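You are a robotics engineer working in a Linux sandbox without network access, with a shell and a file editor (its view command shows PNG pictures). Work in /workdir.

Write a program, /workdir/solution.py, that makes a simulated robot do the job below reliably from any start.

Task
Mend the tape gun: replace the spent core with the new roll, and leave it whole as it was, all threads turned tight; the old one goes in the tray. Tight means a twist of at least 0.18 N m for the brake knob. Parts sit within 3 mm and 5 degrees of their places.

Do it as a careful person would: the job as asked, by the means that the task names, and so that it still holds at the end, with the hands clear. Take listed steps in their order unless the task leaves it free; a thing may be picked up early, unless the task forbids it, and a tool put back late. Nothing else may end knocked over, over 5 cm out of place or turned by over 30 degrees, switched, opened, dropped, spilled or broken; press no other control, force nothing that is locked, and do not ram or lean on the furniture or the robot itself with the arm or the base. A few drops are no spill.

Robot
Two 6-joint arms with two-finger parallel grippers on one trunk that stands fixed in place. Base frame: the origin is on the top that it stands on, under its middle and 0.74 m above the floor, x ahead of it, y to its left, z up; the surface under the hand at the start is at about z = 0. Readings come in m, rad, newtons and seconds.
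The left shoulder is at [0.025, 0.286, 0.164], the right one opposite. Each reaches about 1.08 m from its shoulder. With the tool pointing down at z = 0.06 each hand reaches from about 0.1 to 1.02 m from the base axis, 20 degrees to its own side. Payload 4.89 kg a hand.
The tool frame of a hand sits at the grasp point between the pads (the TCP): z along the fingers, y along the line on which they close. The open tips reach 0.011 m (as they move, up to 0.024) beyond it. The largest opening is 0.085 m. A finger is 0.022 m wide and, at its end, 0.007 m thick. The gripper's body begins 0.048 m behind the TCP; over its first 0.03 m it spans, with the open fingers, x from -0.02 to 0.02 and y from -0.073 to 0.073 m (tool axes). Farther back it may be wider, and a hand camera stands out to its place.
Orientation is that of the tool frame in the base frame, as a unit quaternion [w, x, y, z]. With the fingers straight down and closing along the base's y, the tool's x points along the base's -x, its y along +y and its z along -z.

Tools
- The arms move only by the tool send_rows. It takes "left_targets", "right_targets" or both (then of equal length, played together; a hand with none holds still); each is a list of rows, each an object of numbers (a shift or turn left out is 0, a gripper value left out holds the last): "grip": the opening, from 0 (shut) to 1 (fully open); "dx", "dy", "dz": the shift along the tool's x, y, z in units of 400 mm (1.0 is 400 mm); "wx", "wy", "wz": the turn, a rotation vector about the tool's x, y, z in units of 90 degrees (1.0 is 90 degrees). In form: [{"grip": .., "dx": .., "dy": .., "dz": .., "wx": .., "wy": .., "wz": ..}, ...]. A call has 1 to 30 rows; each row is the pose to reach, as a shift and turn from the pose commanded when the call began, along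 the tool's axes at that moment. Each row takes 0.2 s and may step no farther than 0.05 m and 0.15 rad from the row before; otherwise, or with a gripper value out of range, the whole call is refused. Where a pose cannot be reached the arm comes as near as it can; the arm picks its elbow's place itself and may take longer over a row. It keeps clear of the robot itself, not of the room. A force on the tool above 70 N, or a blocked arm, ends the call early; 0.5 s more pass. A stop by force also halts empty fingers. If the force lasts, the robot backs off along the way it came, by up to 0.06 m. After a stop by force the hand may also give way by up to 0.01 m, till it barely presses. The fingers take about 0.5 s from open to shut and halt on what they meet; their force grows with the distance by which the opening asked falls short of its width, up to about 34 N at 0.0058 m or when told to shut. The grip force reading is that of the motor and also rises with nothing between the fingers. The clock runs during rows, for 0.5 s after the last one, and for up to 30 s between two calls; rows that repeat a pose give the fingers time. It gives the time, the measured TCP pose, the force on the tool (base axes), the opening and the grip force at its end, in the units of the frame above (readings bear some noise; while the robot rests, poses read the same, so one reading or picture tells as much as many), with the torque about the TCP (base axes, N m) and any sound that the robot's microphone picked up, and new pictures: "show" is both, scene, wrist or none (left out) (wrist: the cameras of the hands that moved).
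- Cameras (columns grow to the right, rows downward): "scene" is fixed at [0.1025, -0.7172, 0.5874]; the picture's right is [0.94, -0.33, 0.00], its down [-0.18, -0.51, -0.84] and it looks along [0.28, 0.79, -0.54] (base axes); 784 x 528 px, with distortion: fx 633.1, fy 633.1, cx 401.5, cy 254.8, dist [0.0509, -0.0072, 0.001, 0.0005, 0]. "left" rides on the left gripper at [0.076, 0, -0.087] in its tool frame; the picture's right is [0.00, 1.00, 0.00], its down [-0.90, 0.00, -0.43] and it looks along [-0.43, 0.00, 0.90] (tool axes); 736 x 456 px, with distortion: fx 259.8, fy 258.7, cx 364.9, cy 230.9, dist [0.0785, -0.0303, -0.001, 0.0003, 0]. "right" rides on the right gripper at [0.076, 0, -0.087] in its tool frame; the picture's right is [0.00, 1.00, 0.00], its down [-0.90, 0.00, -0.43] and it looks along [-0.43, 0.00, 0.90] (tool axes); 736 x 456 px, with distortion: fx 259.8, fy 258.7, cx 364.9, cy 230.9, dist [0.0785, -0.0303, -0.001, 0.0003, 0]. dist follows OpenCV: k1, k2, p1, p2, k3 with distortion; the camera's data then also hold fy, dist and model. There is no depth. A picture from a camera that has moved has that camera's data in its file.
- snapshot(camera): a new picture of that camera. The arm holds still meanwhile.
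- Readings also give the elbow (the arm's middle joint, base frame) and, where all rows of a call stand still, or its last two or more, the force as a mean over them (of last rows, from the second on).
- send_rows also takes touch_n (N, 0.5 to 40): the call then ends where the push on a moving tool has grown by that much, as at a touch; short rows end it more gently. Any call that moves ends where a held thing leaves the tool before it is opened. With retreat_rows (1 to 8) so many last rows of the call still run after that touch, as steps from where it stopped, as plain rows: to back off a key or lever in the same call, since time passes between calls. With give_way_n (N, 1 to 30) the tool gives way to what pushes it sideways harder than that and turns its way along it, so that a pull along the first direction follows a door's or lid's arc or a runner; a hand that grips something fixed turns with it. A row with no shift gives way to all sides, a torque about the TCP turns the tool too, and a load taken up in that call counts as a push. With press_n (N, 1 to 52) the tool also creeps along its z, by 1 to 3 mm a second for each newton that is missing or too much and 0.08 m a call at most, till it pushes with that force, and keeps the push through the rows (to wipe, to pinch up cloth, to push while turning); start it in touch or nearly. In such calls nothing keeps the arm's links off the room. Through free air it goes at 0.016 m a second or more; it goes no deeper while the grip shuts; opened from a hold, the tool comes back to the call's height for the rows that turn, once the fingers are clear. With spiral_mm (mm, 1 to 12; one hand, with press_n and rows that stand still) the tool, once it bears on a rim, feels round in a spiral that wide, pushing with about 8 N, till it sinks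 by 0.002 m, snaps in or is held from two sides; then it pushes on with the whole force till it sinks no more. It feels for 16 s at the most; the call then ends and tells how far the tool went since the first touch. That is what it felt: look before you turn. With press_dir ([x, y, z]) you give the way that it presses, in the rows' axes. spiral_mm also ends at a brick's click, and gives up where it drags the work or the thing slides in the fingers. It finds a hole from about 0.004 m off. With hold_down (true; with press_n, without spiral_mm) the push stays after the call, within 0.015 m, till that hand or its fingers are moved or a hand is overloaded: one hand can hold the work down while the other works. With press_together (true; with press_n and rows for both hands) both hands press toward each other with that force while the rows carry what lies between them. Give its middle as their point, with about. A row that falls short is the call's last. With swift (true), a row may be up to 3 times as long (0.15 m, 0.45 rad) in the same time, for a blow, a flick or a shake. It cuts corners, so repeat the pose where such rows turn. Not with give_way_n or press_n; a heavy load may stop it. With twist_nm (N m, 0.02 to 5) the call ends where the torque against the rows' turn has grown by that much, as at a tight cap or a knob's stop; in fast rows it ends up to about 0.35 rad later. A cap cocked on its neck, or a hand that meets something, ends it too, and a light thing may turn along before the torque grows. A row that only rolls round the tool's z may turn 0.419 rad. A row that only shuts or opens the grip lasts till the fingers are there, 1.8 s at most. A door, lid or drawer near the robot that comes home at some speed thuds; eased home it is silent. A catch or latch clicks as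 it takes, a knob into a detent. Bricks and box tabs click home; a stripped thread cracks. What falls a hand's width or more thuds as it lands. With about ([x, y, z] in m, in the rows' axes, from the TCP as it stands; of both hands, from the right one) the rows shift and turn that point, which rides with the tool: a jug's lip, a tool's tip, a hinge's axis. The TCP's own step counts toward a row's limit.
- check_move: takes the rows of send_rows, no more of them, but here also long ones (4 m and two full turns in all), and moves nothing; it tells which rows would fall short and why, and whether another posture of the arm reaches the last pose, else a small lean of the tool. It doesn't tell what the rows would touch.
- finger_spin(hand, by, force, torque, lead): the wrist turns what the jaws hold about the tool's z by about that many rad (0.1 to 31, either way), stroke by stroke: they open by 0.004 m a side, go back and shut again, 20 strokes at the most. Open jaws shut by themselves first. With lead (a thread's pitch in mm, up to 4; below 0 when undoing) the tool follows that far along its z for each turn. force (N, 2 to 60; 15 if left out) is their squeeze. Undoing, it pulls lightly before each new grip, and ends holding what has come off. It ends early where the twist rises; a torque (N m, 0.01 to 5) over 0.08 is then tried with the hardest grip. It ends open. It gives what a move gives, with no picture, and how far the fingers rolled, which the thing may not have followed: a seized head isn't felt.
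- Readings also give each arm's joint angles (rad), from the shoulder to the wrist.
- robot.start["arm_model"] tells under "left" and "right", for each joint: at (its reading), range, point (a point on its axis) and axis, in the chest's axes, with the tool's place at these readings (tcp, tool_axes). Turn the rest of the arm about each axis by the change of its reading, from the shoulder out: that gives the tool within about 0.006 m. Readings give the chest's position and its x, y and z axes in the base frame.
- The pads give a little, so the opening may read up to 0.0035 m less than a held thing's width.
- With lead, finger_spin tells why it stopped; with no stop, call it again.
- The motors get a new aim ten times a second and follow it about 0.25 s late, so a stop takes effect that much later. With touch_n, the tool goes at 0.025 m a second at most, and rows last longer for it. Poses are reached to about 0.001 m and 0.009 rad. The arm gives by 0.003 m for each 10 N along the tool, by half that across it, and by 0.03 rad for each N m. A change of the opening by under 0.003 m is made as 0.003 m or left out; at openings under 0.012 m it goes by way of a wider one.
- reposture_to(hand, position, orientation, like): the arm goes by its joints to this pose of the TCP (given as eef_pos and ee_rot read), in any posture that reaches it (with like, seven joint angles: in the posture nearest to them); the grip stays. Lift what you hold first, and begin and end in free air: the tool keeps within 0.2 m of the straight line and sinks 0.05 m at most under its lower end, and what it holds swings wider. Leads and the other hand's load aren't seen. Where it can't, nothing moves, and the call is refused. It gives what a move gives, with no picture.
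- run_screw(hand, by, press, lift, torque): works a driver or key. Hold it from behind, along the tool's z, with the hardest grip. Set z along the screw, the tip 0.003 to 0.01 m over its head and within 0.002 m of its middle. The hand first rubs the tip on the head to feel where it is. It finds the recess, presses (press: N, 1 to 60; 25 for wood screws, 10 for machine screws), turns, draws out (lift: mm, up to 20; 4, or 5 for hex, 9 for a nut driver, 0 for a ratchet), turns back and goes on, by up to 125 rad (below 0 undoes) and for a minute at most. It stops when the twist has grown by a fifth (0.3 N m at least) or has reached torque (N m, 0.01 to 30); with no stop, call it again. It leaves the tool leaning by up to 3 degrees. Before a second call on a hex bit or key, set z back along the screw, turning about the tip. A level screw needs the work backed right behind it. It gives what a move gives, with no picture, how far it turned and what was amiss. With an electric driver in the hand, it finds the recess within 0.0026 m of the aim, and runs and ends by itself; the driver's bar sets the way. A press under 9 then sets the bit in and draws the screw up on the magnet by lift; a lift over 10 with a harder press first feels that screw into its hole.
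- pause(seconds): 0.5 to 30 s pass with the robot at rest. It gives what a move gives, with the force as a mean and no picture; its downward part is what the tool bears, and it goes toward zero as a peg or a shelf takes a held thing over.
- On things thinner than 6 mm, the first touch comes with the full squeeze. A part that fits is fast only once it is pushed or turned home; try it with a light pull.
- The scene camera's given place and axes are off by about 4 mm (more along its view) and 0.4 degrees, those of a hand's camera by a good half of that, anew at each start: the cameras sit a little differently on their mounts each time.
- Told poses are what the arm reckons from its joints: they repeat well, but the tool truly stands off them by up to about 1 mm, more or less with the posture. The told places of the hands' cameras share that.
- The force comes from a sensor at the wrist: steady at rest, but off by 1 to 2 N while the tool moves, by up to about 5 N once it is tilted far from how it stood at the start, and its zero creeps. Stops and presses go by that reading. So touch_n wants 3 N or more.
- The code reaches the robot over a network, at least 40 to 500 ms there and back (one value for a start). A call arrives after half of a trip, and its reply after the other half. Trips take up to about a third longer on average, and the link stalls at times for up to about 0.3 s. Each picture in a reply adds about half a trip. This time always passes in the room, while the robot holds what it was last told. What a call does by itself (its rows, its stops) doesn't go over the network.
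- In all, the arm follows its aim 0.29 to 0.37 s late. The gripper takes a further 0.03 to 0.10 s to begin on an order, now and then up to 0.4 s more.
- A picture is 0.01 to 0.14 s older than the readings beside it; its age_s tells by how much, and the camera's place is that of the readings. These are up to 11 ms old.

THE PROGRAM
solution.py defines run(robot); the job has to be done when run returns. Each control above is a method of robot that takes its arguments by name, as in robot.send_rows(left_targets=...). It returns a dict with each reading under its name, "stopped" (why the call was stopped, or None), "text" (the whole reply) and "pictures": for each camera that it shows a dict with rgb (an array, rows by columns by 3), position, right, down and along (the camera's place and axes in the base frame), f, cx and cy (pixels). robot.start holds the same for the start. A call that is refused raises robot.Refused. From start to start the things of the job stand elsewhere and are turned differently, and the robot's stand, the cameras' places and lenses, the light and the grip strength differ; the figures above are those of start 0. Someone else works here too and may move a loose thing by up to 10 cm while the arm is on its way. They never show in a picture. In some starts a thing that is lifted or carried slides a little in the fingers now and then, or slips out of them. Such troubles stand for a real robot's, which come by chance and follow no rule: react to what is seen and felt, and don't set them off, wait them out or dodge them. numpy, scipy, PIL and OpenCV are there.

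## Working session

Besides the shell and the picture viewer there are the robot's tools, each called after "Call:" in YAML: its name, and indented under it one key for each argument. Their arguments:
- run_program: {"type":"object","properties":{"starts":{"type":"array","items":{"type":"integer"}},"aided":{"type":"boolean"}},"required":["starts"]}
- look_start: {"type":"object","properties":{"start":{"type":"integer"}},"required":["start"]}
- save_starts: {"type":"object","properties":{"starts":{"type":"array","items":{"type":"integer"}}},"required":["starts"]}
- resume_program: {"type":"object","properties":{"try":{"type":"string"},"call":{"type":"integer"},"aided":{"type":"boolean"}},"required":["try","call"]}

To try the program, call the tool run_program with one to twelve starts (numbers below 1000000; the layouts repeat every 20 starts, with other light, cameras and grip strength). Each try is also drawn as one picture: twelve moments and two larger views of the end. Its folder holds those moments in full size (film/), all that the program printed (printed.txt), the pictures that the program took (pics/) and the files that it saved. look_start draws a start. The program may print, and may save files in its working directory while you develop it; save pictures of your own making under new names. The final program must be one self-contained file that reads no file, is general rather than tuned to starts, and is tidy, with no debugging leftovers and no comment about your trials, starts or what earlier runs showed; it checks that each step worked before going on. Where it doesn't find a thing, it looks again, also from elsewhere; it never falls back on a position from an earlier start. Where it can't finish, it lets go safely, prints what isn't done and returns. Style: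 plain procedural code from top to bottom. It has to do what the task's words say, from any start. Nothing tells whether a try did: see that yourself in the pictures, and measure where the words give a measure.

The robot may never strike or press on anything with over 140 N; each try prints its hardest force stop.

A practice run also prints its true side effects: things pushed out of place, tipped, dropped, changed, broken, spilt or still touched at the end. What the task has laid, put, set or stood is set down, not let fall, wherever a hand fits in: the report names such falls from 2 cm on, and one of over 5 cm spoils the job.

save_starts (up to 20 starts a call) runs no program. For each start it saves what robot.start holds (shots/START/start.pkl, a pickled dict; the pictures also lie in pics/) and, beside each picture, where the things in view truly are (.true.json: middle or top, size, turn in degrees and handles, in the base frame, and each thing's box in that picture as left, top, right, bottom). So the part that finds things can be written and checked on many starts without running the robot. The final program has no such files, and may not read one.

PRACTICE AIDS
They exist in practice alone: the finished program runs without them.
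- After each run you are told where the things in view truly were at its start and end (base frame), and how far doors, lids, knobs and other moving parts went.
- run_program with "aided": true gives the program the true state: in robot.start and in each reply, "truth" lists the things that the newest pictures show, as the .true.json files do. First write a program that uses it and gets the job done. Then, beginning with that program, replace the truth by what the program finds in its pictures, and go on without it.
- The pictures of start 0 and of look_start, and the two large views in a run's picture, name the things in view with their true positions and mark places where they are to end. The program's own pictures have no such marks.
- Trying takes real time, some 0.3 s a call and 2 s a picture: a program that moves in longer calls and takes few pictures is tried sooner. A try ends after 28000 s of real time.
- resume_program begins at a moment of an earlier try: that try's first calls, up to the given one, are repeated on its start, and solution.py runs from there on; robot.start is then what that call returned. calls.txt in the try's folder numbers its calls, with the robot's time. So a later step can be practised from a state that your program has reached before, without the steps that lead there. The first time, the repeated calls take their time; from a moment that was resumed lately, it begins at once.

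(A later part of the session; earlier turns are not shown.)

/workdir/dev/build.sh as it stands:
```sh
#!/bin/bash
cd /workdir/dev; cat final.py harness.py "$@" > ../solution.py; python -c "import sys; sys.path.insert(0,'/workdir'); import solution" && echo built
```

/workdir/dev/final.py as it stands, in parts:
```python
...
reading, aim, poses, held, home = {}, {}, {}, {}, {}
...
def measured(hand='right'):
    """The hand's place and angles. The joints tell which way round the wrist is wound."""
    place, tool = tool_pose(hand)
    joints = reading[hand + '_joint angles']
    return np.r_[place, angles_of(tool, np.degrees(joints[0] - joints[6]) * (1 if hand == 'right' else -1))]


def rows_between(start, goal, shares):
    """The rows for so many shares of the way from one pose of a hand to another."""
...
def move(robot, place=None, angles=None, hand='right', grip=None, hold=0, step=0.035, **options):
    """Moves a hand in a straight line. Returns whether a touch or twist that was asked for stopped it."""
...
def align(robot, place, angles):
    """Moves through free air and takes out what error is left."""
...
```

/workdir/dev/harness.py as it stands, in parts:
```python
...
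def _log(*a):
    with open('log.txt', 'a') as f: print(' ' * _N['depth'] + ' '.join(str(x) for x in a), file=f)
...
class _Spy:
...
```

Call:
resume_program:
  try: "019_start215"
  call: 375
  aided: true

```text
start 215: the program ran to its end; ended at 843 s after 150 calls; force stops 0; side effects: reload body is still touched; reload knob is still touched; picture: runs/027_start215/film.png
truly, at the start (base frame, m): new roll middle [0.286, -0.076, 0.033], turned -51.0 degrees; keeper disc middle [0.407, 0.07, 0.071], turned 80.0 degrees; brake knob middle [0.407, 0.07, 0.087], turned 80.0 degrees; spent core middle [0.407, 0.07, 0.04], turned 80.0 degrees; reload scrap top [0.352, 0.34, 0.013], turned -90.0 degrees; leaflet middle [0.603, 0.05, 0.142], turned -90.0 degrees; tray middle [0.352, 0.34, 0.024], turned -90.0 degrees; tape gun kit board middle [0.432, 0.05, 0.005], turned -90.0 degrees; green tape gun middle [0.335, 0.122, 0.05], turned 80.0 degrees
truly, at the end (base frame, m): new roll middle [0.409, 0.074, 0.04], turned -43.0 degrees; keeper disc middle [0.409, 0.074, 0.071], turned 82.0 degrees; brake knob middle [0.409, 0.074, 0.087], turned -157.0 degrees; spent core middle [0.351, 0.339, 0.037], turned 81.0 degrees; reload scrap top [0.352, 0.34, 0.013], turned -90.0 degrees; green tape gun middle [0.335, 0.123, 0.05], turned 82.0 degrees; tape gun kit board middle [0.432, 0.05, 0.005], turned -90.0 degrees; leaflet middle [0.603, 0.05, 0.142], turned -90.0 degrees; tray middle [0.352, 0.34, 0.024], turned -90.0 degrees
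```

```bash
cd /workdir/runs; grep -E "##|Error|\|.*[a-z]|sound|crack" 027_start215/log.txt | cut -c1-200
```

```text
## hand 90.2 knob yaw -158.0 gun 82.0 [0.01 0.  ] 0.01 gf 0 L [-0.2   0.13 -0.19] [ 1.3 -0.3 -0.7]
## hand 90.2 knob yaw -158.0 gun 82.0 [ 0.15 -0.03  0.01 -0.01  0.12  0.13] 0.06 gf 7 L [-0.25  0.04  0.03] [-0.2  0.9 -0.3]
## hand 99.9 knob yaw -158.0 gun 82.0 [-0.17 -0.04 -0.08  0.    0.   -0.05] -0.06 gf 9 L [-0.14  0.01 -0.02] [-0.2  0.1 -0.4]
## hand 110.0 knob yaw -158.0 gun 82.0 [-0.13 -0.03 -0.09  0.04  0.02 -0.09] -0.05 gf 11 L [ 0.06  0.07 -0.01] [-0.4  0.3 -0.2]
## hand 120.0 knob yaw -158.0 gun 82.0 [-0.11  0.   -0.01 -0.03  0.    0.  ] -0.02 gf 11 L [-0.14  0.04  0.04] [-0.8  0.7 -0.4]
## hand 129.9 knob yaw -158.0 gun 82.0 [-0.08 -0.02  0.03  0.02  0.03 -0.03] -0.01 gf 8 L [-0.11  0.05 -0.03] [-1.   0.5 -0.2]
## hand 139.8 knob yaw -157.0 gun 82.0 [-0.19 -0.1   0.   -0.03 -0.05 -0.09] -0.08 gf 11 L [ 0.02  0.04 -0.09] [-2.3 -0.3 -0.7]
## hand 149.9 knob yaw -157.0 gun 82.0 [-0.15 -0.02  0.   -0.02  0.   -0.05] -0.04 gf 11 L [ 0.1   0.12 -0.09] [-1.1 -0.6 -0.6]
## hand 140.3 knob yaw -157.0 gun 82.0 [ 0.11 -0.08 -0.03 -0.06  0.04 -0.12] -0.02 gf 10 L [-0.03  0.09 -0.05] [-0.6 -0.7 -0.3]
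## hand 130.5 knob yaw -157.0 gun 82.0 [ 0.13  0.03  0.07  0.05  0.08 -0.02] 0.06 gf 7 L [ 0.05  0.04 -0.14] [-0.3 -0.7 -0.2]
## hand 120.5 knob yaw -157.0 gun 82.0 [ 0.17  0.16  0.13  0.02 -0.01  0.  ] 0.08 gf 11 L [-0.12  0.04 -0.1 ] [-0.2 -0.2 -0.3]
## hand 110.5 knob yaw -157.0 gun 82.0 [ 0.15  0.01  0.03 -0.04  0.02  0.04] 0.03 gf 12 L [ 0.01  0.07 -0.11] [-0.  -0.7 -0.4]
## hand 100.4 knob yaw -157.0 gun 82.0 [ 0.09  0.03 -0.04 -0.02 -0.02 -0.02] 0.00 gf 9 L [ 0.04  0.06 -0.13] [ 0.2 -1.  -0.4]
## hand 90.5 knob yaw -157.0 gun 82.0 [0.24 0.04 0.17 0.04 0.   0.01] 0.08 gf 9 L [-0.11  0.14 -0.02] [ 0.2  0.2 -0.2]
## hand 80.2 knob yaw -158.0 gun 82.0 [0.11 0.15 0.13 0.09 0.05 0.06] 0.10 gf 11 L [ 0.01  0.05 -0.15] [-0.2 -0.3  0.2]
## hand 70.2 knob yaw -158.0 gun 82.0 [ 0.12  0.07  0.01  0.03  0.04 -0.04] 0.04 gf 11 L [-0.05  0.12 -0.13] [ 0.  -0.5  0. ]
## hand 60.0 knob yaw -157.0 gun 82.0 [ 0.03 -0.03 -0.13 -0.07 -0.08 -0.05] -0.06 gf 8 L [-0.1   0.11 -0.02] [ 0.  -0.7  0. ]
## hand 50.6 knob yaw -157.0 gun 82.0 [ 0.18  0.16  0.17 -0.07 -0.02  0.16] 0.10 gf 10 L [-0.06  0.04 -0.2 ] [-0.1 -0.4 -0.1]
## hand 40.2 knob yaw -157.0 gun 82.0 [ 0.14 -0.1   0.11  0.06  0.09 -0.1 ] 0.03 gf 11 L [ 0.11  0.15 -0.17] [-0.1 -0.8 -0.3]
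## hand 30.4 knob yaw -157.0 gun 82.0 [ 0.07 -0.03 -0.07 -0.07 -0.01 -0.06] -0.03 gf 10 L [ 0.08  0.08 -0.06] [-0.6 -1.   0.4]
## hand 20.3 knob yaw -157.0 gun 82.0 [0.23 0.17 0.01 0.02 0.06 0.1 ] 0.10 gf 8 L [-0.04  0.14 -0.08] [ 0.  -0.2 -0.2]
## hand 10.6 knob yaw -157.0 gun 82.0 [ 0.19  0.14  0.12 -0.05  0.11  0.05] 0.09 gf 11 L [-0.01  0.05 -0.17] [-0.3 -0.5 -0.1]
```

```bash
cd /workdir/dev; for f in e2 e5 e7 x1; do echo "#### $f"; grep -n -B6 -A8 "twist\|finger_spin" $f.py | head -70; done; ls ../runs/00[1-5]* | head -40
```

```text
#### e2
9-    move(robot, 'right', [k[0]-0.05, k[1], 0.25], down(0, 25), show='wrist')
10-    move(robot, 'right', [k[0], k[1], 0.14], down(0), grip=0.55)
11-    move(robot, 'right', [k[0], k[1], 0.105], down(0), show='wrist', touch_n=8)
12-    grip(robot, 'right', 0.0)
13-    robot.snapshot(camera='right')
14-    for i in range(4):
15:        upd(robot.finger_spin(hand='right', by=-12.0, force=30, lead=-1.0)); rep('spin','right'); extra()
16-        tr(robot, ['brake knob','green tape gun'])
17-        robot.snapshot(camera='right')
18-        if S['right_gripper_force']>3: break
#### e5
102-    move(robot, R, [d[0], d[1], 0.037], touch_n=6); grip(robot, R, 0); snap(robot, 'gripknob')
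103-    mv(robot, [d[0], d[1], 0.125], hold=1); snap(robot, 'heldknob'); mv(robot, [k[0], k[1], 0.125], 190, hold=1)
104-    hold_gun(robot, k); snap(robot, 'heldknob'); k = T('keeper disc'); mv(robot, [k[0], k[1], 0.125])
105-    mv(robot, [k[0], k[1], 0.10], touch_n=4); snap(robot, 'knobon')
106-    print('reached the knob')
107-    for i in range(9):
108:        move(robot, R, None, -110, astep=18, press_n=4, twist_nm=0.12, tag='on'); st = S['stopped']
109-        snap(robot, 'on')
110-        if st: break
111-        if i == 0: move(robot, R, AIM[R][:3] + [0, 0, 0.002], hold=3, tag='pull'); move(robot, R, AIM[R][:3] - [0, 0, 0.002])
112-        grip(robot, R, 0.5); move(robot, R, [k[0], k[1], T('brake knob')[2] + 0.019], 190, astep=22); grip(robot, R, 0)
113-    grip(robot, R, 0.5); move(robot, R, [k[0], k[1], 0.106], 120, astep=7); grip(robot, R, 0)
114-    upd(robot.pause(seconds=0.6)); rep('zero', R)
115-    for i in range(25):
116-        move(robot, R, None, 120 - 2 * (i + 1), hold=2, tag='tight')
#### e7
8-    move(robot, R, K, 175); grip(robot, R, 0)
9-def run(robot):
10-    global K
11-    start(robot); K = AIM[R][:3].copy()
12-    back(robot)
13-    for tw in (0.12, 0.2, 0.25, 0.3):
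14:        move(robot, R, None, AIM[R][3] - 170 if tw < 0.15 else AIM[R][3] - 40, astep=6 if tw < 0.15 else 1.5, twist_nm=tw); st(robot, f'twist {tw}')
15-        grip(robot, R, 0.5); move(robot, R, K, 120); grip(robot, R, 0)
16-    back(robot)
17-    for tq in (0.25, 0.25, 0.35):
18:        upd(robot.finger_spin(hand=R, by=6.0, force=20, torque=tq, lead=1.25)); rep('spin', R); sync(R); st(robot, f'spin {tq}')
#### x1
10-    align(robot, [0.4112, -0.0298, 0.106], [170, 0, 0]); st('open', 2); move(robot, grip=0); st('shut', 2)
11-    for i in range(1, 19):
12-        move(robot, angles=[170 - 30 - 7 * i, 0, 0]); st('turn')
13-    move(robot, grip=0.5); st('open', 2)
14-    for tq in (0.4, 0.5, 0.7):
15-        align(robot, [0.4112, -0.0298, 0.106], [110, 0, 0])
16:        reading.update(robot.finger_spin(hand='right', by=3., force=20, torque=tq, lead=1.25)); aim['right'] = measured(); _log('##', reading['stopped']); st(f'spin{tq}', 1)
17-def run(robot): _x(_Spy(robot))
../runs/002_start0:
calls.txt
film
film.png
pics
printed.txt
solution.py

../runs/003_start0:
calls.txt
film
film.png
pics
printed.txt
solution.py

../runs/004_start0:
calls.txt
film
film.png
pics
printed.txt
solution.py

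../runs/005_start0:
calls.txt
film
film.png
pics
printed.txt
solution.py
```

```bash
cd /workdir/runs; cat ../dev/e7.py ../dev/x1.py; for d in 002 003 004 005; do echo "#### $d"; grep -E "tight|twist|spin|zero|T=" ${d}_start0/printed.txt | cut -c1-200 | tail -45; done; echo; for d in 009_start9 010_start9 013_start100; do echo "#### $d"; grep "##" $d/log.txt | cut -c1-170| head -50; done
```

```text
R, L = 'right', 'left'
def st(robot, tag):
    r = robot.snapshot(camera='right')
    t = {x['name']: x for x in r['truth']}
    log(f"## {tag} yaw {angles(R)[0]:.1f} knob {t['brake knob']['yaw']} {t['brake knob']['centre']} gun {t['green tape gun']['yaw']} w {S['right_grip_width']} T {S['right_wrist_torque']} {S['stopped']}")
def back(robot):
    grip(robot, R, 0.5); move(robot, R, K, 0, astep=7); grip(robot, R, 0); move(robot, R, None, 170, astep=7); st(robot, 'undone'); grip(robot, R, 0.5)
    move(robot, R, K, 175); grip(robot, R, 0)
def run(robot):
    global K
    start(robot); K = AIM[R][:3].copy()
    back(robot)
    for tw in (0.12, 0.2, 0.25, 0.3):
        move(robot, R, None, AIM[R][3] - 170 if tw < 0.15 else AIM[R][3] - 40, astep=6 if tw < 0.15 else 1.5, twist_nm=tw); st(robot, f'twist {tw}')
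        grip(robot, R, 0.5); move(robot, R, K, 120); grip(robot, R, 0)
    back(robot)
    for tq in (0.25, 0.25, 0.35):
        upd(robot.finger_spin(hand=R, by=6.0, force=20, torque=tq, lead=1.25)); rep('spin', R); sync(R); st(robot, f'spin {tq}')
def _x(robot):
    reading.update(robot.start); aim.update(left=measured('left'), right=measured('right'))
    def st(tag, n=4):
        T = []
        for i in range(n):
            r = robot.robot.pause(seconds=0.8); T.append(r['right_wrist_torque'][2])
        t = {x['name']: x for x in robot.robot.snapshot(camera='right')['truth']}
        _log(f"## {tag} hand {measured()[3]:.1f} knob-gun {t['brake knob']['yaw'] - t['green tape gun']['yaw']:.0f} gun {t['green tape gun']['yaw']} T {T} gf {reading['right_gripper_force']}")
    align(robot, [0.4112, -0.0298, 0.106], [0, 0, 0]); move(robot, grip=0); move(robot, angles=[70, 0, 0]); move(robot, grip=0.5)
    align(robot, [0.4112, -0.0298, 0.106], [170, 0, 0]); st('open', 2); move(robot, grip=0); st('shut', 2)
    for i in range(1, 19):
        move(robot, angles=[170 - 30 - 7 * i, 0, 0]); st('turn')
    move(robot, grip=0.5); st('open', 2)
    for tq in (0.4, 0.5, 0.7):
        align(robot, [0.4112, -0.0298, 0.106], [110, 0, 0])
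        reading.update(robot.finger_spin(hand='right', by=3., force=20, torque=tq, lead=1.25)); aim['right'] = measured(); _log('##', reading['stopped']); st(f'spin{tq}', 1)
def run(robot): _x(_Spy(robot))
#### 002
[2.2] move left p=[0.3999 0.3497 0.3498] yaw=0.1 F=[0.7, -0.7, 0.1] T=[0.09, 0.09, -0.02] w=0.0852 gf=0.1 stop=None
[4.2] move right p=[ 0.3493 -0.1002  0.3496] yaw=0.1 F=[-0.1, 0.9, -0.3] T=[-0.11, 0.0, -0.04] w=0.0852 gf=0.1 stop=None
[6.0] move right p=[ 0.4004 -0.0294  0.2006] yaw=-0.2 F=[-0.2, 0.6, -0.3] T=[-0.04, -0.03, -0.02] w=0.0852 gf=0.1 stop=None
[7.6] move right p=[ 0.4069 -0.0299  0.14  ] yaw=-0.0 F=[-0.2, -0.1, 0.5] T=[0.02, -0.04, 0.02] w=0.0852 gf=0.1 stop=None
[8.6] move right p=[ 0.407  -0.0302  0.1149] yaw=-0.1 F=[0.0, 0.3, 0.6] T=[-0.04, 0.0, 0.02] w=0.0852 gf=0.0 stop=None
[10.0] move right p=[ 0.4068 -0.0298  0.1996] yaw=-0.1 F=[-0.2, 0.0, -0.2] T=[0.0, -0.04, -0.01] w=0.0852 gf=0.1 stop=None
[13.3] move right p=[ 0.4076 -0.0898  0.1307] yaw=90.2 F=[0.5, 0.6, 0.5] T=[0.0, 0.06, -0.03] w=0.0852 gf=0.0 stop=None
#### 003
[2.2] move left p=[0.3996 0.3494 0.35  ] yaw=0.1 F=[0.8, -0.9, 0.2] T=[0.13, 0.11, -0.01] w=0.0852 gf=0.1 stop=None
[4.6] move right p=[ 0.3571 -0.0299  0.249 ] yaw=-0.2 F=[0.4, -0.9, 0.3] T=[0.12, 0.02, -0.07] w=0.0852 gf=0.1 stop=None
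[6.3] move right p=[ 0.4069 -0.0301  0.1407] yaw=-0.1 F=[0.1, 0.3, 0.3] T=[-0.03, 0.01, 0.0] w=0.0472 gf=0.1 stop=None
[8.5] move right p=[ 0.407  -0.03    0.1046] yaw=-0.1 F=[-0.1, 0.2, 0.7] T=[-0.04, -0.02, 0.01] w=0.0472 gf=0.0 stop=None
[10.3] grip right p=[ 0.4072 -0.0299  0.1048] yaw=0.3 F=[0.2, -0.1, 0.7] T=[0.05, -0.01, 0.02] w=0.0296 gf=33.9 stop=None
[64.4] spin right p=[ 0.4078 -0.0302  0.1086] yaw=147.2 F=[0.0, 0.5, 0.1] T=[-0.09, -0.01, -0.01] w=0.044 gf=0.2 stop=None
[129.3] spin right p=[ 0.4087 -0.0306  0.1135] yaw=114.2 F=[-0.2, 0.0, -0.1] T=[-0.01, -0.03, -0.01] w=0.0436 gf=0.0 stop=None
[193.4] spin right p=[ 0.4091 -0.0303  0.1169] yaw=81.1 F=[0.1, 0.3, 0.2] T=[-0.04, 0.0, 0.0] w=0.0436 gf=0.0 stop=None
[213.4] spin right p=[ 0.4095 -0.0307  0.1224] yaw=-179.2 F=[-0.3, 0.0, -0.4] T=[0.0, -0.04, 0.0] w=0.0284 gf=34.1 stop=it has come off its thread and is still held
#### 004
[215.9] move right p=[ 0.4095 -0.031   0.1723] yaw=-179.2 F=[0.4, 0.2, -0.6] T=[-0.04, 0.06, 0.0] w=0.0284 gf=0.3 stop=None
[217.4] move right p=[ 0.4066 -0.0752  0.1723] yaw=-155.8 F=[0.1, 0.5, 0.1] T=[-0.06, 0.01, 0.0] w=0.0284 gf=33.7 stop=None
[218.4] move right p=[ 0.4061 -0.0749  0.1721] yaw=-155.8 F=[0.4, 0.4, 0.4] T=[-0.06, 0.04, 0.0] w=0.0284 gf=33.8 stop=None
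[219.3] move right p=[ 0.406  -0.0749  0.1712] yaw=-155.4 F=[-0.1, -0.2, 0.1] T=[0.03, -0.01, 0.0] w=0.0284 gf=33.5 stop=None
[220.5] grip right p=[ 0.406  -0.0748  0.1712] yaw=-155.4 F=[-0.4, -0.1, 0.2] T=[0.01, -0.06, 0.0] w=0.0508 gf=0.0 stop=None
[221.4] move right p=[ 0.4055 -0.0734  0.1712] yaw=-155.4 F=[-0.1, -0.2, 0.1] T=[0.03, -0.02, 0.0] w=0.0508 gf=0.1 stop=None
[222.4] move right p=[ 0.4049 -0.0734  0.1712] yaw=-155.0 F=[0.3, 0.0, 0.3] T=[0.01, 0.02, 0.01] w=0.0508 gf=0.0 stop=None
[223.4] move right p=[ 0.4042 -0.072   0.1711] yaw=-155.0 F=[0.3, -0.1, 0.3] T=[0.02, 0.04, 0.01] w=0.0508 gf=0.1 stop=None
[224.8] grip right p=[ 0.4042 -0.072   0.1711] yaw=-154.7 F=[0.0, 0.1, 0.4] T=[-0.01, -0.01, 0.0] w=0.0 gf=23.7 stop=None
[225.7] move right p=[ 0.4039 -0.0707  0.1711] yaw=-154.6 F=[0.4, -0.1, 0.3] T=[0.02, 0.04, 0.01] w=0.0 gf=24.5 stop=None
[226.8] move right p=[ 0.4035 -0.0705  0.1702] yaw=-154.2 F=[0.2, 0.0, 0.5] T=[-0.01, 0.03, 0.0] w=0.0 gf=24.3 stop=None
[227.8] move right p=[ 0.4028 -0.07    0.17  ] yaw=-154.1 F=[0.1, 0.1, 0.3] T=[0.0, 0.01, 0.01] w=0.0 gf=23.6 stop=None
[228.7] move right p=[ 0.4028 -0.0701  0.17  ] yaw=-154.1 F=[0.3, 0.0, 0.2] T=[0.0, 0.03, 0.0] w=0.0 gf=24.6 stop=None
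[230.1] grip right p=[ 0.4028 -0.0701  0.17  ] yaw=-154.1 F=[0.3, 0.2, 0.3] T=[-0.01, 0.02, 0.01] w=0.0516 gf=0.1 stop=None
[231.8] move right p=[ 0.4019 -0.0698  0.17  ] yaw=-154.1 F=[0.0, 0.0, 0.1] T=[0.02, -0.03, 0.01] w=0.0852 gf=0.1 stop=None
[232.8] move right p=[ 0.402  -0.0693  0.1701] yaw=-153.8 F=[0.6, -0.2, -0.2] T=[0.03, 0.08, 0.0] w=0.0852 gf=0.1 stop=None
[233.7] move right p=[ 0.401  -0.0684  0.1698] yaw=-153.8 F=[0.4, 0.0, -0.1] T=[0.01, 0.04, 0.01] w=0.0852 gf=0.1 stop=None
[234.7] move right p=[ 0.4014 -0.0673  0.1691] yaw=-153.8 F=[0.4, 0.0, 0.1] T=[0.0, 0.04, 0.0] w=0.0852 gf=0.0 stop=None
#### 005
[214.8] move r p=[ 0.4092 -0.0307  0.1724] a=[180.8  -0.3   0.3] F=[0.0, -0.1, -0.4] T=[0.02, 0.0, -0.01] w=0.0284 gf=0.3
[218.2] move r p=[ 0.4049 -0.1153  0.1717] a=[90.6 -0.2  0.2] F=[0.4, 0.4, 0.3] T=[-0.07, 0.06, 0.0] w=0.0284 gf=33.7
[221.5] move r p=[ 0.3992 -0.2003  0.1703] a=[-0.2 -0.  -0.3] F=[0.2, 0.2, 0.1] T=[-0.03, 0.03, 0.0] w=0.0284 gf=33.5
[222.9] move r p=[ 0.4002 -0.1985  0.0599] a=[-0.3 -0.2  0.1] F=[-0.1, 0.2, 0.2] T=[-0.03, -0.02, 0.02] w=0.0284 gf=33.7
[225.1] move r p=[ 0.4005 -0.1995  0.0328] a=[ 0.2 -0.2  0.1] F=[0.2, 0.3, 1.3] T=[-0.04, -0.04, 0.01] w=0.0284 gf=33.8 stop=stopped in row 1 (right hand): the force on the tool changed by as much as 
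[226.3] grip r p=[ 0.4004 -0.1995  0.0327] a=[ 0.2 -0.2  0.1] F=[-0.1, 0.0, 0.4] T=[0.01, -0.03, 0.02] w=0.0516 gf=0.0
[227.6] move r p=[ 0.4001 -0.2006  0.1499] a=[0.2 0.2 0.3] F=[0.0, 0.2, -0.3] T=[-0.04, 0.01, 0.0] w=0.0516 gf=0.0
[229.4] move r p=[ 0.4111 -0.0309  0.1291] a=[-0.2  0.3 -0.5] F=[0.3, -0.1, 0.1] T=[0.01, 0.02, 0.0] w=0.0516 gf=0.0
[231.7] move r p=[ 0.41   -0.0314  0.0925] a=[-0.2  0.1  0.2] F=[-0.2, -0.1, 0.4] T=[0.02, -0.03, 0.01] w=0.0512 gf=0.0
[232.8] grip r p=[ 0.4101 -0.0314  0.0927] a=[-0.  -0.2  0.1] F=[-0.2, 0.1, 0.5] T=[-0.01, -0.04, 0.01] w=0.0256 gf=33.3
[234.6] move r p=[ 0.4102 -0.0308  0.1391] a=[-0.  -0.2  0.1] F=[0.4, 0.4, -0.7] T=[-0.06, 0.04, -0.01] w=0.0256 gf=33.2
[236.8] move r p=[ 0.4012 -0.2691  0.1402] a=[ 0.1 -0.   0.2] F=[0.4, 0.3, 0.0] T=[-0.06, 0.06, 0.0] w=0.0 gf=25.7 stop=stopped in row 7 (right hand): the held thing left the tool; the commanded pose 
[238.2] move r p=[ 0.3999 -0.3003  0.0605] a=[0.1 0.2 0.1] F=[0.1, 0.3, 0.4] T=[-0.04, 0.01, 0.01] w=0.0 gf=25.5
[240.3] move r p=[ 0.3997 -0.3     0.0326] a=[0.1 0.1 0. ] F=[0.3, 0.0, 1.3] T=[0.0, 0.0, 0.01] w=0.0 gf=23.9 stop=stopped in row 2 (right hand): the force on the tool changed by as much as was asked;
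[241.5] grip r p=[ 0.3995 -0.3     0.0325] a=[ 0.1 -0.3 -0.2] F=[0.0, -0.1, 0.3] T=[0.02, -0.01, 0.01] w=0.0508 gf=0.0
[242.9] move r p=[ 0.4007 -0.3001  0.1499] a=[0.1 0.  0. ] F=[0.2, 0.0, -0.3] T=[0.0, 0.01, 0.0] w=0.0852 gf=0.1
[245.1] move r p=[ 0.4412 -0.0307  0.1407] a=[ -0.4 -24.7  -0.1] F=[0.0, 0.4, -0.4] T=[-0.04, -0.02, -0.02] w=0.0852 gf=0.0
[246.7] move r p=[ 0.4705 -0.0312  0.14  ] a=[0.  0.  0.2] F=[-0.2, 0.1, 0.3] T=[-0.03, -0.03, 0.01] w=0.0852 gf=0.1
[248.0] move r p=[ 0.4102 -0.0316  0.1096] a=[-0.1 -0.1  0.2] F=[0.6, 0.2, 0.1] T=[-0.03, 0.09, 0.0] w=0.0852 gf=0.0

#### 009_start9
#### 010_start9
## undone yaw 170.4 knob -88.0 [0.404, -0.079, 0.088] gun 81.0 w 0.0293 T [-0.19, -0.05, 0.0] None
## twist 0.12 yaw 5.2 knob 103.0 [0.404, -0.079, 0.087] gun 81.0 w 0.0296 T [-0.15, 0.07, -0.02] None
## twist 0.2 yaw 105.4 knob 89.0 [0.403, -0.079, 0.087] gun 81.0 w 0.03 T [-0.23, 0.15, -0.08] stopped in row 11 (right hand): the torque grew by the amount asked; the co
## twist 0.25 yaw 93.9 knob 62.0 [0.403, -0.078, 0.087] gun 81.0 w 0.0293 T [-0.03, -0.25, 0.07] stopped in row 20 (right hand): the torque grew by the amount asked; the 
## twist 0.3 yaw 81.1 knob 46.0 [0.403, -0.08, 0.087] gun 80.0 w 0.0289 T [0.02, -0.14, 0.57] None
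## undone yaw 170.4 knob -153.0 [0.404, -0.079, 0.088] gun 81.0 w 0.0283 T [0.08, 0.2, 0.04] None
## spin 0.25 yaw 103.1 knob 76.0 [0.403, -0.078, 0.087] gun 81.0 w 0.0431 T [-0.03, 0.02, 0.01] the twist at the wrist rose to the torque asked for
## spin 0.25 yaw 99.5 knob 65.0 [0.403, -0.078, 0.087] gun 81.0 w 0.0435 T [-0.04, -0.01, 0.01] the twist at the wrist rose to the torque asked for
## spin 0.35 yaw 68.9 knob 33.0 [0.403, -0.078, 0.087] gun 81.0 w 0.0424 T [-0.04, 0.02, 0.02] the twist at the wrist rose to the torque asked for
#### 013_start100
## open hand 169.9 knob-gun -77 gun 82.0 T [0.02, 0.01] gf 0.1
## shut hand 169.9 knob-gun -77 gun 82.0 T [-0.01, -0.01] gf 28.6
## turn hand 133.1 knob-gun -114 gun 82.0 T [0.0, -0.01, -0.01, 0.0] gf 29.6
## turn hand 126.1 knob-gun -121 gun 82.0 T [0.03, -0.01, 0.05, 0.0] gf 28.9
## turn hand 119.2 knob-gun -128 gun 82.0 T [0.04, 0.01, 0.02, 0.01] gf 29.1
## turn hand 112.2 knob-gun -135 gun 82.0 T [-0.01, 0.09, 0.0, 0.06] gf 28.7
## turn hand 105.3 knob-gun -142 gun 82.0 T [0.06, 0.01, 0.11, 0.04] gf 28.3
## turn hand 98.5 knob-gun -149 gun 82.0 T [0.01, 0.02, 0.09, 0.11] gf 28.9
## turn hand 91.7 knob-gun -155 gun 82.0 T [0.01, 0.07, 0.01, 0.13] gf 28.9
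## turn hand 84.5 knob-gun -162 gun 82.0 T [0.03, 0.02, 0.02, 0.05] gf 29.1
## turn hand 77.7 knob-gun -169 gun 82.0 T [0.16, 0.13, 0.14, 0.12] gf 29.4
## turn hand 70.4 knob-gun -171 gun 82.0 T [0.11, -0.05, -0.08, -0.05] gf 28.9
## turn hand 63.3 knob-gun -171 gun 82.0 T [0.04, -0.04, 0.06, -0.07] gf 29.0
## turn hand 56.5 knob-gun -171 gun 82.0 T [-0.1, 0.08, 0.17, 0.09] gf 28.7
## turn hand 49.9 knob-gun -177 gun 82.0 T [0.0, 0.11, 0.09, 0.23] gf 28.0
## turn hand 43.1 knob-gun -183 gun 82.0 T [0.17, 0.35, 0.19, 0.1] gf 28.9
## turn hand 36.2 knob-gun -189 gun 82.0 T [0.14, -0.01, -0.02, -0.07] gf 28.7
## turn hand 29.2 knob-gun -195 gun 82.0 T [0.27, 0.27, 0.36, 0.37] gf 29.3
## turn hand 22.0 knob-gun -202 gun 82.0 T [0.24, 0.22, 0.35, 0.28] gf 29.3
## turn hand 15.1 knob-gun -207 gun 82.0 T [0.32, 0.17, 0.13, 0.19] gf 28.3
## open hand 14.0 knob-gun -206 gun 82.0 T [0.01, 0.01] gf 0.0
## the twist at the wrist rose to the torque asked for
## spin0.4 hand 91.0 knob-gun -206 gun 82.0 T [0.0] gf 0.1
## the twist at the wrist rose to the torque asked for
## spin0.5 hand 89.4 knob-gun -207 gun 82.0 T [-0.01] gf 0.1
## None
## spin0.7 hand -62.0 knob-gun -208 gun 82.0 T [0.01] gf 0.0
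```

```bash
cat > /workdir/dev/x6.py <<'E'

def _x(robot):
    reading.update(robot.start); aim.update(left=measured('left'), right=measured('right'))
    raw = robot.robot
    K = aim['right'][:3].copy()
    def yaw(tag):
        r = raw.snapshot(camera='right'); T = {t['name']: t for t in r['truth']}
        y = (T['brake knob']['yaw'] - T['green tape gun']['yaw']) % 360
        _log('##', tag, f"hand {measured()[3]:.1f}", 'knob-gun', y, 'T', reading['right_wrist_torque'][2], 'w', reading['right_grip_width'], str(reading['stopped'])[:30])
        return y
    y0 = y = yaw('finished')
    for tw, rate_ in ((0.06, 3), (0.1, 3), (0.14, 3), (0.18, 3), (0.22, 3), (0.26, 3), (0.3, 4), (0.35, 4), (0.4, 4), (0.18, 3), (0.3, 4)):
        move(robot, grip=0.52); align(robot, K, [-30, 0, 0]); move(robot, grip=0)
        back = (y0 + 65 - y + 180) % 360 - 180
        move(robot, angles=[-30 + back, 0, 0]); move(robot, grip=0.52); align(robot, K, [120, 0, 0]); move(robot, grip=0); move(robot, hold=2); yaw('  undone')
        start = aim['right'].copy(); goal = start - [0, 0, 0, 30 * rate_ * (1 if tw < 0.3 else 1.2), 0, 0]
        reading.update(robot.send_rows(right_targets=rows_between(start, goal, np.arange(1, 31) / 30), twist_nm=tw)); aim['right'] = measured()
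        y = yaw(f'twist {tw}')
def run(robot):
    try: _x(_Spy(robot))
    except Exception: _log(traceback.format_exc())
E
cd /workdir/dev; ./build.sh x6.py
```

```text
built
```

Call:
resume_program:
  try: "019_start215"
  call: 375
  aided: true

```text
start 215: the program ran to its end; ended at 905 s after 128 calls; force stops 0; side effects: reload body is still touched; reload knob is still touched; picture: runs/028_start215/film.png
truly, at the start (base frame, m): new roll middle [0.286, -0.076, 0.033], turned -51.0 degrees; keeper disc middle [0.407, 0.07, 0.071], turned 80.0 degrees; brake knob middle [0.407, 0.07, 0.087], turned 80.0 degrees; spent core middle [0.407, 0.07, 0.04], turned 80.0 degrees; reload scrap top [0.352, 0.34, 0.013], turned -90.0 degrees; leaflet middle [0.603, 0.05, 0.142], turned -90.0 degrees; tray middle [0.352, 0.34, 0.024], turned -90.0 degrees; tape gun kit board middle [0.432, 0.05, 0.005], turned -90.0 degrees; green tape gun middle [0.335, 0.122, 0.05], turned 80.0 degrees
truly, at the end (base frame, m): new roll middle [0.409, 0.074, 0.04], turned -43.0 degrees; keeper disc middle [0.409, 0.074, 0.071], turned 81.0 degrees; brake knob middle [0.409, 0.074, 0.087], turned -147.0 degrees; spent core middle [0.351, 0.339, 0.037], turned 81.0 degrees; green tape gun middle [0.335, 0.123, 0.05], turned 82.0 degrees; tape gun kit board middle [0.432, 0.05, 0.005], turned -90.0 degrees; leaflet middle [0.603, 0.05, 0.142], turned -90.0 degrees; tray middle [0.352, 0.34, 0.024], turned -90.0 degrees
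```

```bash
cd /workdir/runs; grep -E "##|Error|sound|crack" 028_start215/log.txt | cut -c1-200
```

```text
## finished hand 90.2 knob-gun 120.0 T 0.01 w 0.044 the twist at the wrist rose to
##   undone hand 119.7 knob-gun 169.0 T 0.0 w 0.03 None
## twist 0.06 hand 114.5 knob-gun 164.0 T -0.07 w 0.03 stopped in row 4 (right hand):
##   undone hand 120.1 knob-gun 185.0 T -0.02 w 0.0289 None
## twist 0.1 hand 95.6 knob-gun 160.0 T -0.06 w 0.0289 stopped in row 9 (right hand):
##   undone hand 120.1 knob-gun 185.0 T 0.02 w 0.0289 None
## twist 0.14 hand 90.2 knob-gun 155.0 T -0.13 w 0.0289 stopped in row 12 (right hand)
##   undone hand 120.3 knob-gun 185.0 T 0.01 w 0.0289 None
## twist 0.18 hand 88.1 knob-gun 153.0 T -0.12 w 0.0289 stopped in row 12 (right hand)
##   undone hand 120.4 knob-gun 184.0 T -0.02 w 0.0289 None
## twist 0.22 hand 82.6 knob-gun 147.0 T -0.14 w 0.0289 stopped in row 14 (right hand)
##   undone hand 119.9 knob-gun 184.0 T 0.0 w 0.0289 None
## twist 0.26 hand 76.0 knob-gun 140.0 T -0.19 w 0.0289 stopped in row 16 (right hand)
##   undone hand 120.0 knob-gun 184.0 T 0.01 w 0.0289 None
## twist 0.3 hand 66.5 knob-gun 130.0 T -0.25 w 0.0289 stopped in row 12 (right hand)
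##   undone hand 119.9 knob-gun 185.0 T 0.02 w 0.0289 None
## twist 0.35 hand 63.8 knob-gun 128.0 T -0.18 w 0.0289 stopped in row 13 (right hand)
##   undone hand 119.8 knob-gun 185.0 T 0.02 w 0.0289 None
## twist 0.4 hand 60.5 knob-gun 125.0 T -0.19 w 0.0289 stopped in row 13 (right hand)
##   undone hand 120.1 knob-gun 185.0 T -0.01 w 0.0289 None
## twist 0.18 hand 86.3 knob-gun 151.0 T -0.12 w 0.0289 stopped in row 12 (right hand)
##   undone hand 119.9 knob-gun 184.0 T 0.02 w 0.0289 None
## twist 0.3 hand 66.9 knob-gun 131.0 T -0.21 w 0.0289 stopped in row 12 (right hand)
```

```bash
cd /workdir; wc -l dev/final.py solution.py; sed -n 1,260p dev/final.py
```

```text
  1055 dev/final.py
  1146 solution.py
  2201 total
"""Reloads the tape gun: knob and disc off, spent core into the tray, new roll on, disc and knob back.

The right hand does the work and all the looking; the left holds the gun while the knob is turned.
Things are found by matching models of their edges to pictures of the right hand's camera.
Lengths are in metres, angles in degrees. A pose is a pair (middle, rotation matrix).
"""
import cv2
import numpy as np
from scipy.spatial.transform import Rotation as Rot

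UP = np.array([0., 0., 1.])
LEVEL = np.eye(3)
DOWN = np.diag([-1., 1., -1.])
SHOULDER = (0.025, -0.286)
BOARD = 0.009
CRUISE = 0.135
PITCH = 0.00125
SLANT = 60
TIGHT = (0.38, 0.28)
TRIES = 7
SEEN = 0.5

# seat: height of the middle when mounted. wall, depth: the grasp point, out from the axis and up from the middle.
# aslant: the tool's x and z of the middle when the hand takes the part at SLANT to its axis.
PARTS = {
    'knob': dict(radius=0.015, half=0.009, seat=0.087, wall=0., depth=0.019, aslant=(-0.0054, 0.0192),
                 width=0.0293, opening=0.55),
    'disc': dict(radius=0.047, half=0.0075, seat=0.0708, wall=0., depth=0.0215, aslant=(-0.0089, 0.0212),
                 width=0.0256, opening=0.55),
    'core': dict(radius=0.0425, half=0.024, seat=0.0395, wall=0.0403, depth=0.034, aslant=(-0.0225, 0.0238),
                 width=0.0054, opening=0.25),
    'roll': dict(radius=0.058, half=0.024, seat=0.0395, wall=0.048, depth=0.03, aslant=(-0.0205, 0.0226),
                 width=0.0207, opening=0.4),
}

# Which of the three shifts and three turns of a pose are unknown.
SLIDES = np.array([1, 1, 0, 0, 0, 0])
SLIDES_AND_TURNS = np.array([1, 1, 0, 0, 0, 1])
TUMBLES = np.array([1, 1, 1, 1, 1, 0])

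reading, aim, poses, held, home = {}, {}, {}, {}, {}
shunned = []
mount = np.zeros(6)


class Mishap(Exception):
    """A step did not work, but can be tried again."""


# ---------------------------------------------------------------- edge models

def ring(radius, height, end=1, wall=0, at=(0, 0)):
    """Points of a circular edge: place, direction, and the normals of the two faces that it is seen from."""
    turn = np.linspace(0, 2 * np.pi, int(np.clip(2000 * radius, 12, 72)), endpoint=False)
    out = np.stack([np.cos(turn), np.sin(turn), 0 * turn], 1)
    return np.hstack([out * radius + [*at, height], np.cross(UP, out), 0 * out + end * UP, out * wall])


def line(start, end, gap=0.003):
    """Points of a straight edge that is seen from above."""
    length = np.linalg.norm(np.subtract(end, start))
    points = np.linspace(start, end, int(length / gap) + 3)[1:-1]
    return np.hstack([points, np.tile([*np.subtract(end, start) / length, *UP, 0, 0, 0], (len(points), 1))])


def outline(height, corners, gap=0.003):
    return np.vstack([line((*a, height), (*b, height), gap) for a, b in zip(corners, corners[1:] + corners[:1])])


def box(x0, x1, y0, y1):
    return [(x0, y0), (x1, y0), (x1, y1), (x0, y1)]


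def spun(angle):
    return Rot.from_euler('z', angle, degrees=True).as_matrix()


def heading(turn):
    return np.degrees(np.arctan2(turn[1, 0], turn[0, 0]))


def tilt(turn):
    return np.degrees(np.arccos(np.clip(turn[2, 2], -1, 1)))


# The gun's origin is the foot of its spindle; x points to the roller and y to the handle.
RIBS = [[tuple(spun(angle)[:2, :2] @ corner) for corner in box(0.013, 0.032, -0.003, 0.003)] for angle in (90, 210, 330)]
BRACKET = [(0.080, 0.017), (0.080, 0.031), (0.086, 0.068), (0.097, 0.0765), (0.110, 0.067), (0.120, 0.021)]
HANDLE = [(-0.003, 0.085), (0.034, 0.09), (-0.008, 0.205), (-0.044, 0.195)]
HANDLE_GRIP = np.array([-0.0149, 0.165, 0.04])
FRAME = [ring(0.0048, 0.0695, at=(0.0985, 0.0642)), ring(0.0036, 0.0695, at=(0.0853, 0.023)), outline(0.0685, BRACKET),
         outline(0.041, [(-0.0065, 0.126), (0.008, 0.1265), (-0.013, 0.193), (-0.0295, 0.187)])]
COLLAR = ring(0.0085, -0.009, -1)
HUB = [ring(0.013, 0.062), ring(0.003, 0.0915), *[outline(0.059, rib) for rib in RIBS]]
EDGES = {name: np.vstack(edges) for name, edges in {
    'knob': [ring(0.015, 0.009, 1, 1), ring(0.004, 0.009), ring(0.015, -0.004, -1, 1), COLLAR, ring(0.004, -0.009, -1)],
    'disc': [ring(0.047, -0.0045), ring(0.047, -0.0075, -1, 1), ring(0.013, 0.0075, 1, 1), ring(0.0042, 0.0075),
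             ring(0.0042, -0.0075, -1)],
    'core': [ring(radius, 0.024 * end, end, wall) for end in (1, -1) for radius, wall in ((0.0425, 1), (0.038, 0))],
    'roll': [ring(radius, 0.024 * end, end, wall) for end in (1, -1)
             for radius, wall in ((0.058, 1), (0.0425, 0), (0.038, 0))],
    'tray': [outline(0.039, box(-0.075, 0.075, -0.07, 0.07), 0.006)],
    'leaflet': [line((0, -0.21, BOARD), (0, 0.21, BOARD), 0.008),
                *[line((0, y, BOARD), (0.19, y, 0.274), 0.008) for y in (-0.21, 0.21)]],
    'top': [ring(0.015, 0.096), ring(0.004, 0.096), ring(0.047, 0.0663)],
    'gun with knob': [*FRAME, ring(0.015, 0.096), ring(0.004, 0.096), ring(0.047, 0.0663)],
    'gun with disc': [*FRAME, ring(0.013, 0.0783), ring(0.003, 0.0915), ring(0.047, 0.0663)],
    'gun with core': [*FRAME, *HUB, ring(0.038, 0.0635), ring(0.0425, 0.0635)],
    'gun bare': [*FRAME, *HUB, ring(0.045, 0.0155)],
}.items()}
LOOKS = {'gun': ['gun with knob', 'gun with disc', 'gun with core', 'gun bare'], 'tray': ['tray']}


# ---------------------------------------------------------------- pictures

def gripper_boxes(width):
    """The extents, in the tool's axes, of boxes that stand for the fingers, their knuckles and the gripper's body."""
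    inner = width / 2
    tip = np.sqrt(0.057 ** 2 - (inner - 0.005) ** 2) - 0.0325
    spans = np.array([[(-0.011, 0.011), (inner, inner + 0.008), (tip - 0.04, tip)],
                      [(-0.018, 0.018), (inner, inner + 0.016), (-0.07, tip - 0.033)],
                      [(-0.018, 0.018), (inner, inner + 0.03), (-0.07, tip - 0.044)],
                      [(-0.02, 0.02), (0, 0.05), (-0.07, -0.048)]])
    return [*spans, *spans * [[1], [-1], [1]]]


def filled(spans, gap=1.):
    """Points that fill a box; with a wide gap, its corners."""
    ticks = [np.linspace(low, high, int(abs(high - low) / gap) + 2) for low, high in spans]
    return np.stack(np.meshgrid(*ticks), -1).reshape(-1, 3)


def camera(view, error=None):
    """The camera's place and axes, corrected for how it sits on its mount."""
    error = mount if error is None else error
    return view['eye'] + error[:3] @ view['axes'], Rot.from_rotvec(error[3:]).as_matrix() @ view['axes']


def project(view, points, error=None):
    eye, axes = camera(view, error)
    seen = (points - eye) @ axes.T
    return seen[..., :2] / np.maximum(seen[..., 2:], 1e-3) * view['focal'] + view['centre']


def prepare(picture, tcp, tool, width):
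    """Straightens a picture and works out where its edges are and which way they run."""
    view = dict(eye=np.array(picture['position']), axes=np.array([picture[k] for k in ('right', 'down', 'along')]),
                focal=np.array([picture['f'], picture.get('fy', picture['f'])]),
                centre=np.array([picture['cx'], picture['cy']]))
    lens = np.array([[view['focal'][0], 0, picture['cx']], [0, view['focal'][1], picture['cy']], [0, 0, 1]])
    rows, columns = picture['rgb'].shape[:2]
    u, v = cv2.initUndistortRectifyMap(lens, np.array(picture.get('dist', [0.] * 5)), None, lens, (columns, rows), cv2.CV_32F)
    rgb = cv2.GaussianBlur(picture['rgb'].astype(np.float32), (0, 0), 0.8)
    view['log'] = np.log(cv2.remap(rgb, u, v, cv2.INTER_LINEAR, borderMode=cv2.BORDER_REPLICATE) + 30)
    clear = ((u > 0) & (v > 0) & (u < columns - 1) & (v < rows - 1)).astype(np.uint8)
    for spans in gripper_boxes(width):
        cv2.fillConvexPoly(clear, cv2.convexHull(project(view, tcp + filled(spans) @ tool.T).astype(np.int32)), 0)
    view['clear'] = cv2.erode(clear, np.ones((7, 7)), borderValue=0).astype(np.float32)
    gx, gy = (cv2.Sobel(view['log'], -1, dx, 1 - dx) / 8 * view['clear'][..., None] for dx in (1, 0))
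    power = (gx * gx + gy * gy).sum(2)
    view['gx'], view['gy'] = gx, gy
    view['floor'] = 3 * max(np.sqrt(np.median(power[view['clear'] > 0])), 0.003)
    grain = np.dstack([(gy * gy - gx * gx).sum(2), -2 * (gx * gy).sum(2)]) / (power + view['floor'] ** 2)[..., None]
    ways = np.arange(8) * np.pi / 4
    view['runs'] = (grain @ np.array([np.cos(ways), np.sin(ways)])).astype(np.float32)
    return view


def facing(edges, eyes):
    """Which edge points are turned towards each of the eyes, given in the thing's own axes."""
    least = 0.1 * np.linalg.norm(eyes, axis=1)[:, None]
    end, wall = (eyes @ normal.T - (edges[:, :3] * normal).sum(1) > least for normal in (edges[:, 6:9], edges[:, 9:]))
    return end | wall


def rate(views, edges, middles, turns, slack=0.):
    """For each pose, the share of the edges that the pictures show, give or take the slack."""
    shown, visible, expected = np.zeros((3, len(middles)))
    points, ways = edges[:, :3].T.astype(np.float32), edges[:, 3:6].T.astype(np.float32)
    for view in views:
        eye, axes = camera(view)
        runs, clear = view['runs'], view['clear']
        size = 2 * int(slack * view['focal'][0] / (eye[2] - 0.04)) + 1
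        if size > 1:
            runs = cv2.dilate(cv2.blur(runs, (3, 3)), np.ones((size, size))) * clear[..., None]
        for first in range(0, len(middles), 1000):
            some = slice(first, first + 1000)
            turn = (axes @ turns[some]).astype(np.float32)
            seen = turn @ points + ((middles[some] - eye) @ axes.T).astype(np.float32)[..., None]
            way = turn @ ways
            flat = seen[:, :2] / np.maximum(seen[:, 2:], 1e-3)
            slope = np.arctan2(way[:, 1] - flat[:, 1] * way[:, 2], way[:, 0] - flat[:, 0] * way[:, 2])
            u, v = (np.clip(flat[:, i] * view['focal'][i] + view['centre'][i] + 0.5, 0, clear.shape[1 - i] - 1).astype(int)
                    for i in (0, 1))
            faces = facing(edges, np.einsum('ni,nij->nj', eye - middles[some], turns[some]))
            shown[some] += (runs[v, u, np.rint(slope * 8 / np.pi).astype(int) % 8] * faces).sum(1)
            visible[some] += (clear[v, u] * faces).sum(1)
            expected[some] += faces.sum(1)
    return shown / np.maximum(visible, 0.6 * expected + 1)


def match(view, edges, middle, turn, reach):
    """Pairs each edge point with the likeliest edge within so many pixels across it."""
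    edges = edges[facing(edges, ((camera(view)[0] - middle) @ turn)[None])[0]]
    places = middle + edges[:, :3] @ turn.T
    pixels = project(view, places)
    along = project(view, places + 1e-3 * edges[:, 3:6] @ turn.T) - pixels
    across = along[:, ::-1] * [-1, 1] / (np.linalg.norm(along, axis=1)[:, None] + 1e-9)
    offsets = np.arange(-reach - 0.5, reach + 0.51, 0.25)
    tried = (pixels[:, None] + offsets[:, None] * across[:, None]).astype(np.float32)
    if not len(edges):
        return edges[:, :3], pixels, across, np.zeros(0)
    gx, gy = (cv2.remap(view[name], tried, None, cv2.INTER_LINEAR) for name in ('gx', 'gy'))
    nx, ny = across.T[..., None, None]
    strength = cv2.GaussianBlur(np.linalg.norm(gx * nx + gy * ny, axis=2), (5, 1), 1.)
    good = np.linalg.norm(gy * nx - gx * ny, axis=2) < 0.6 * strength
    good[:, 1:-1] &= (strength[:, 1:-1] >= strength[:, :-2]) & (strength[:, 1:-1] > strength[:, 2:])
    good[:, [0, -1]] = False
    strength *= good
    best = np.arange(len(edges)), (strength / (strength + view['floor']) * np.exp(-0.5 * (offsets / reach) ** 2)).argmax(1)
    return edges[:, :3], tried[best], across, strength[best] ** 2 / (strength[best] ** 2 + view['floor'] ** 2)


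def changed(middle, turn, change):
    """A pose shifted and turned along its own axes."""
    return middle + turn @ change[:3], turn @ Rot.from_rotvec(change[3:6]).as_matrix()


def solve(views, matches, middle, turn, change, spread, pixels):
    """The change of pose, and with twelve numbers of the camera's mount too, that fits the matches best."""
    def misfit(trial):
        place, axes = changed(middle, turn, trial)
        error = trial[6:] if len(trial) > 6 else None
        return np.concatenate([((project(view, place + points @ axes.T, error) - found) * across).sum(1)
                               for view, (points, found, across, _) in zip(views, matches)])

    trust = np.concatenate([pairs[3] for pairs in matches])
    stiffness = (spread + 1e-6) ** -2
    for scale in np.array([3, 1.5, 1, 1]) * pixels:
        miss = misfit(change)
        slopes = np.stack([(misfit(change + 1e-5 * unit) - miss) / 1e-5 for unit in np.eye(len(change))])
        weighted = slopes * trust / (1 + (miss / scale) ** 2) ** 2
        change = change - np.linalg.solve(weighted @ slopes.T + np.diag(stiffness), weighted @ miss + stiffness * change)
    return change


def fit(views, edges, middle, turn, unknown):
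    """Refines a pose that is right to a few pixels. Returns it with the share of edges shown."""
    change = np.zeros(6)
    for reach in (3, 2, 1.5):
        matches = [match(view, edges, *changed(middle, turn, change), reach) for view in views]
        change = solve(views, matches, middle, turn, change, unknown * np.repeat([0.005, 0.1], 3), reach / 2)
    middle, turn = changed(middle, turn, change)
    return middle, turn, rate(views, edges, middle[None], turn[None])[0]


def amber(views, middles):
    """For each place, how well the pictures show the knob's colour there."""
    total, count = np.zeros((2, len(middles)))
    for view in views:
```

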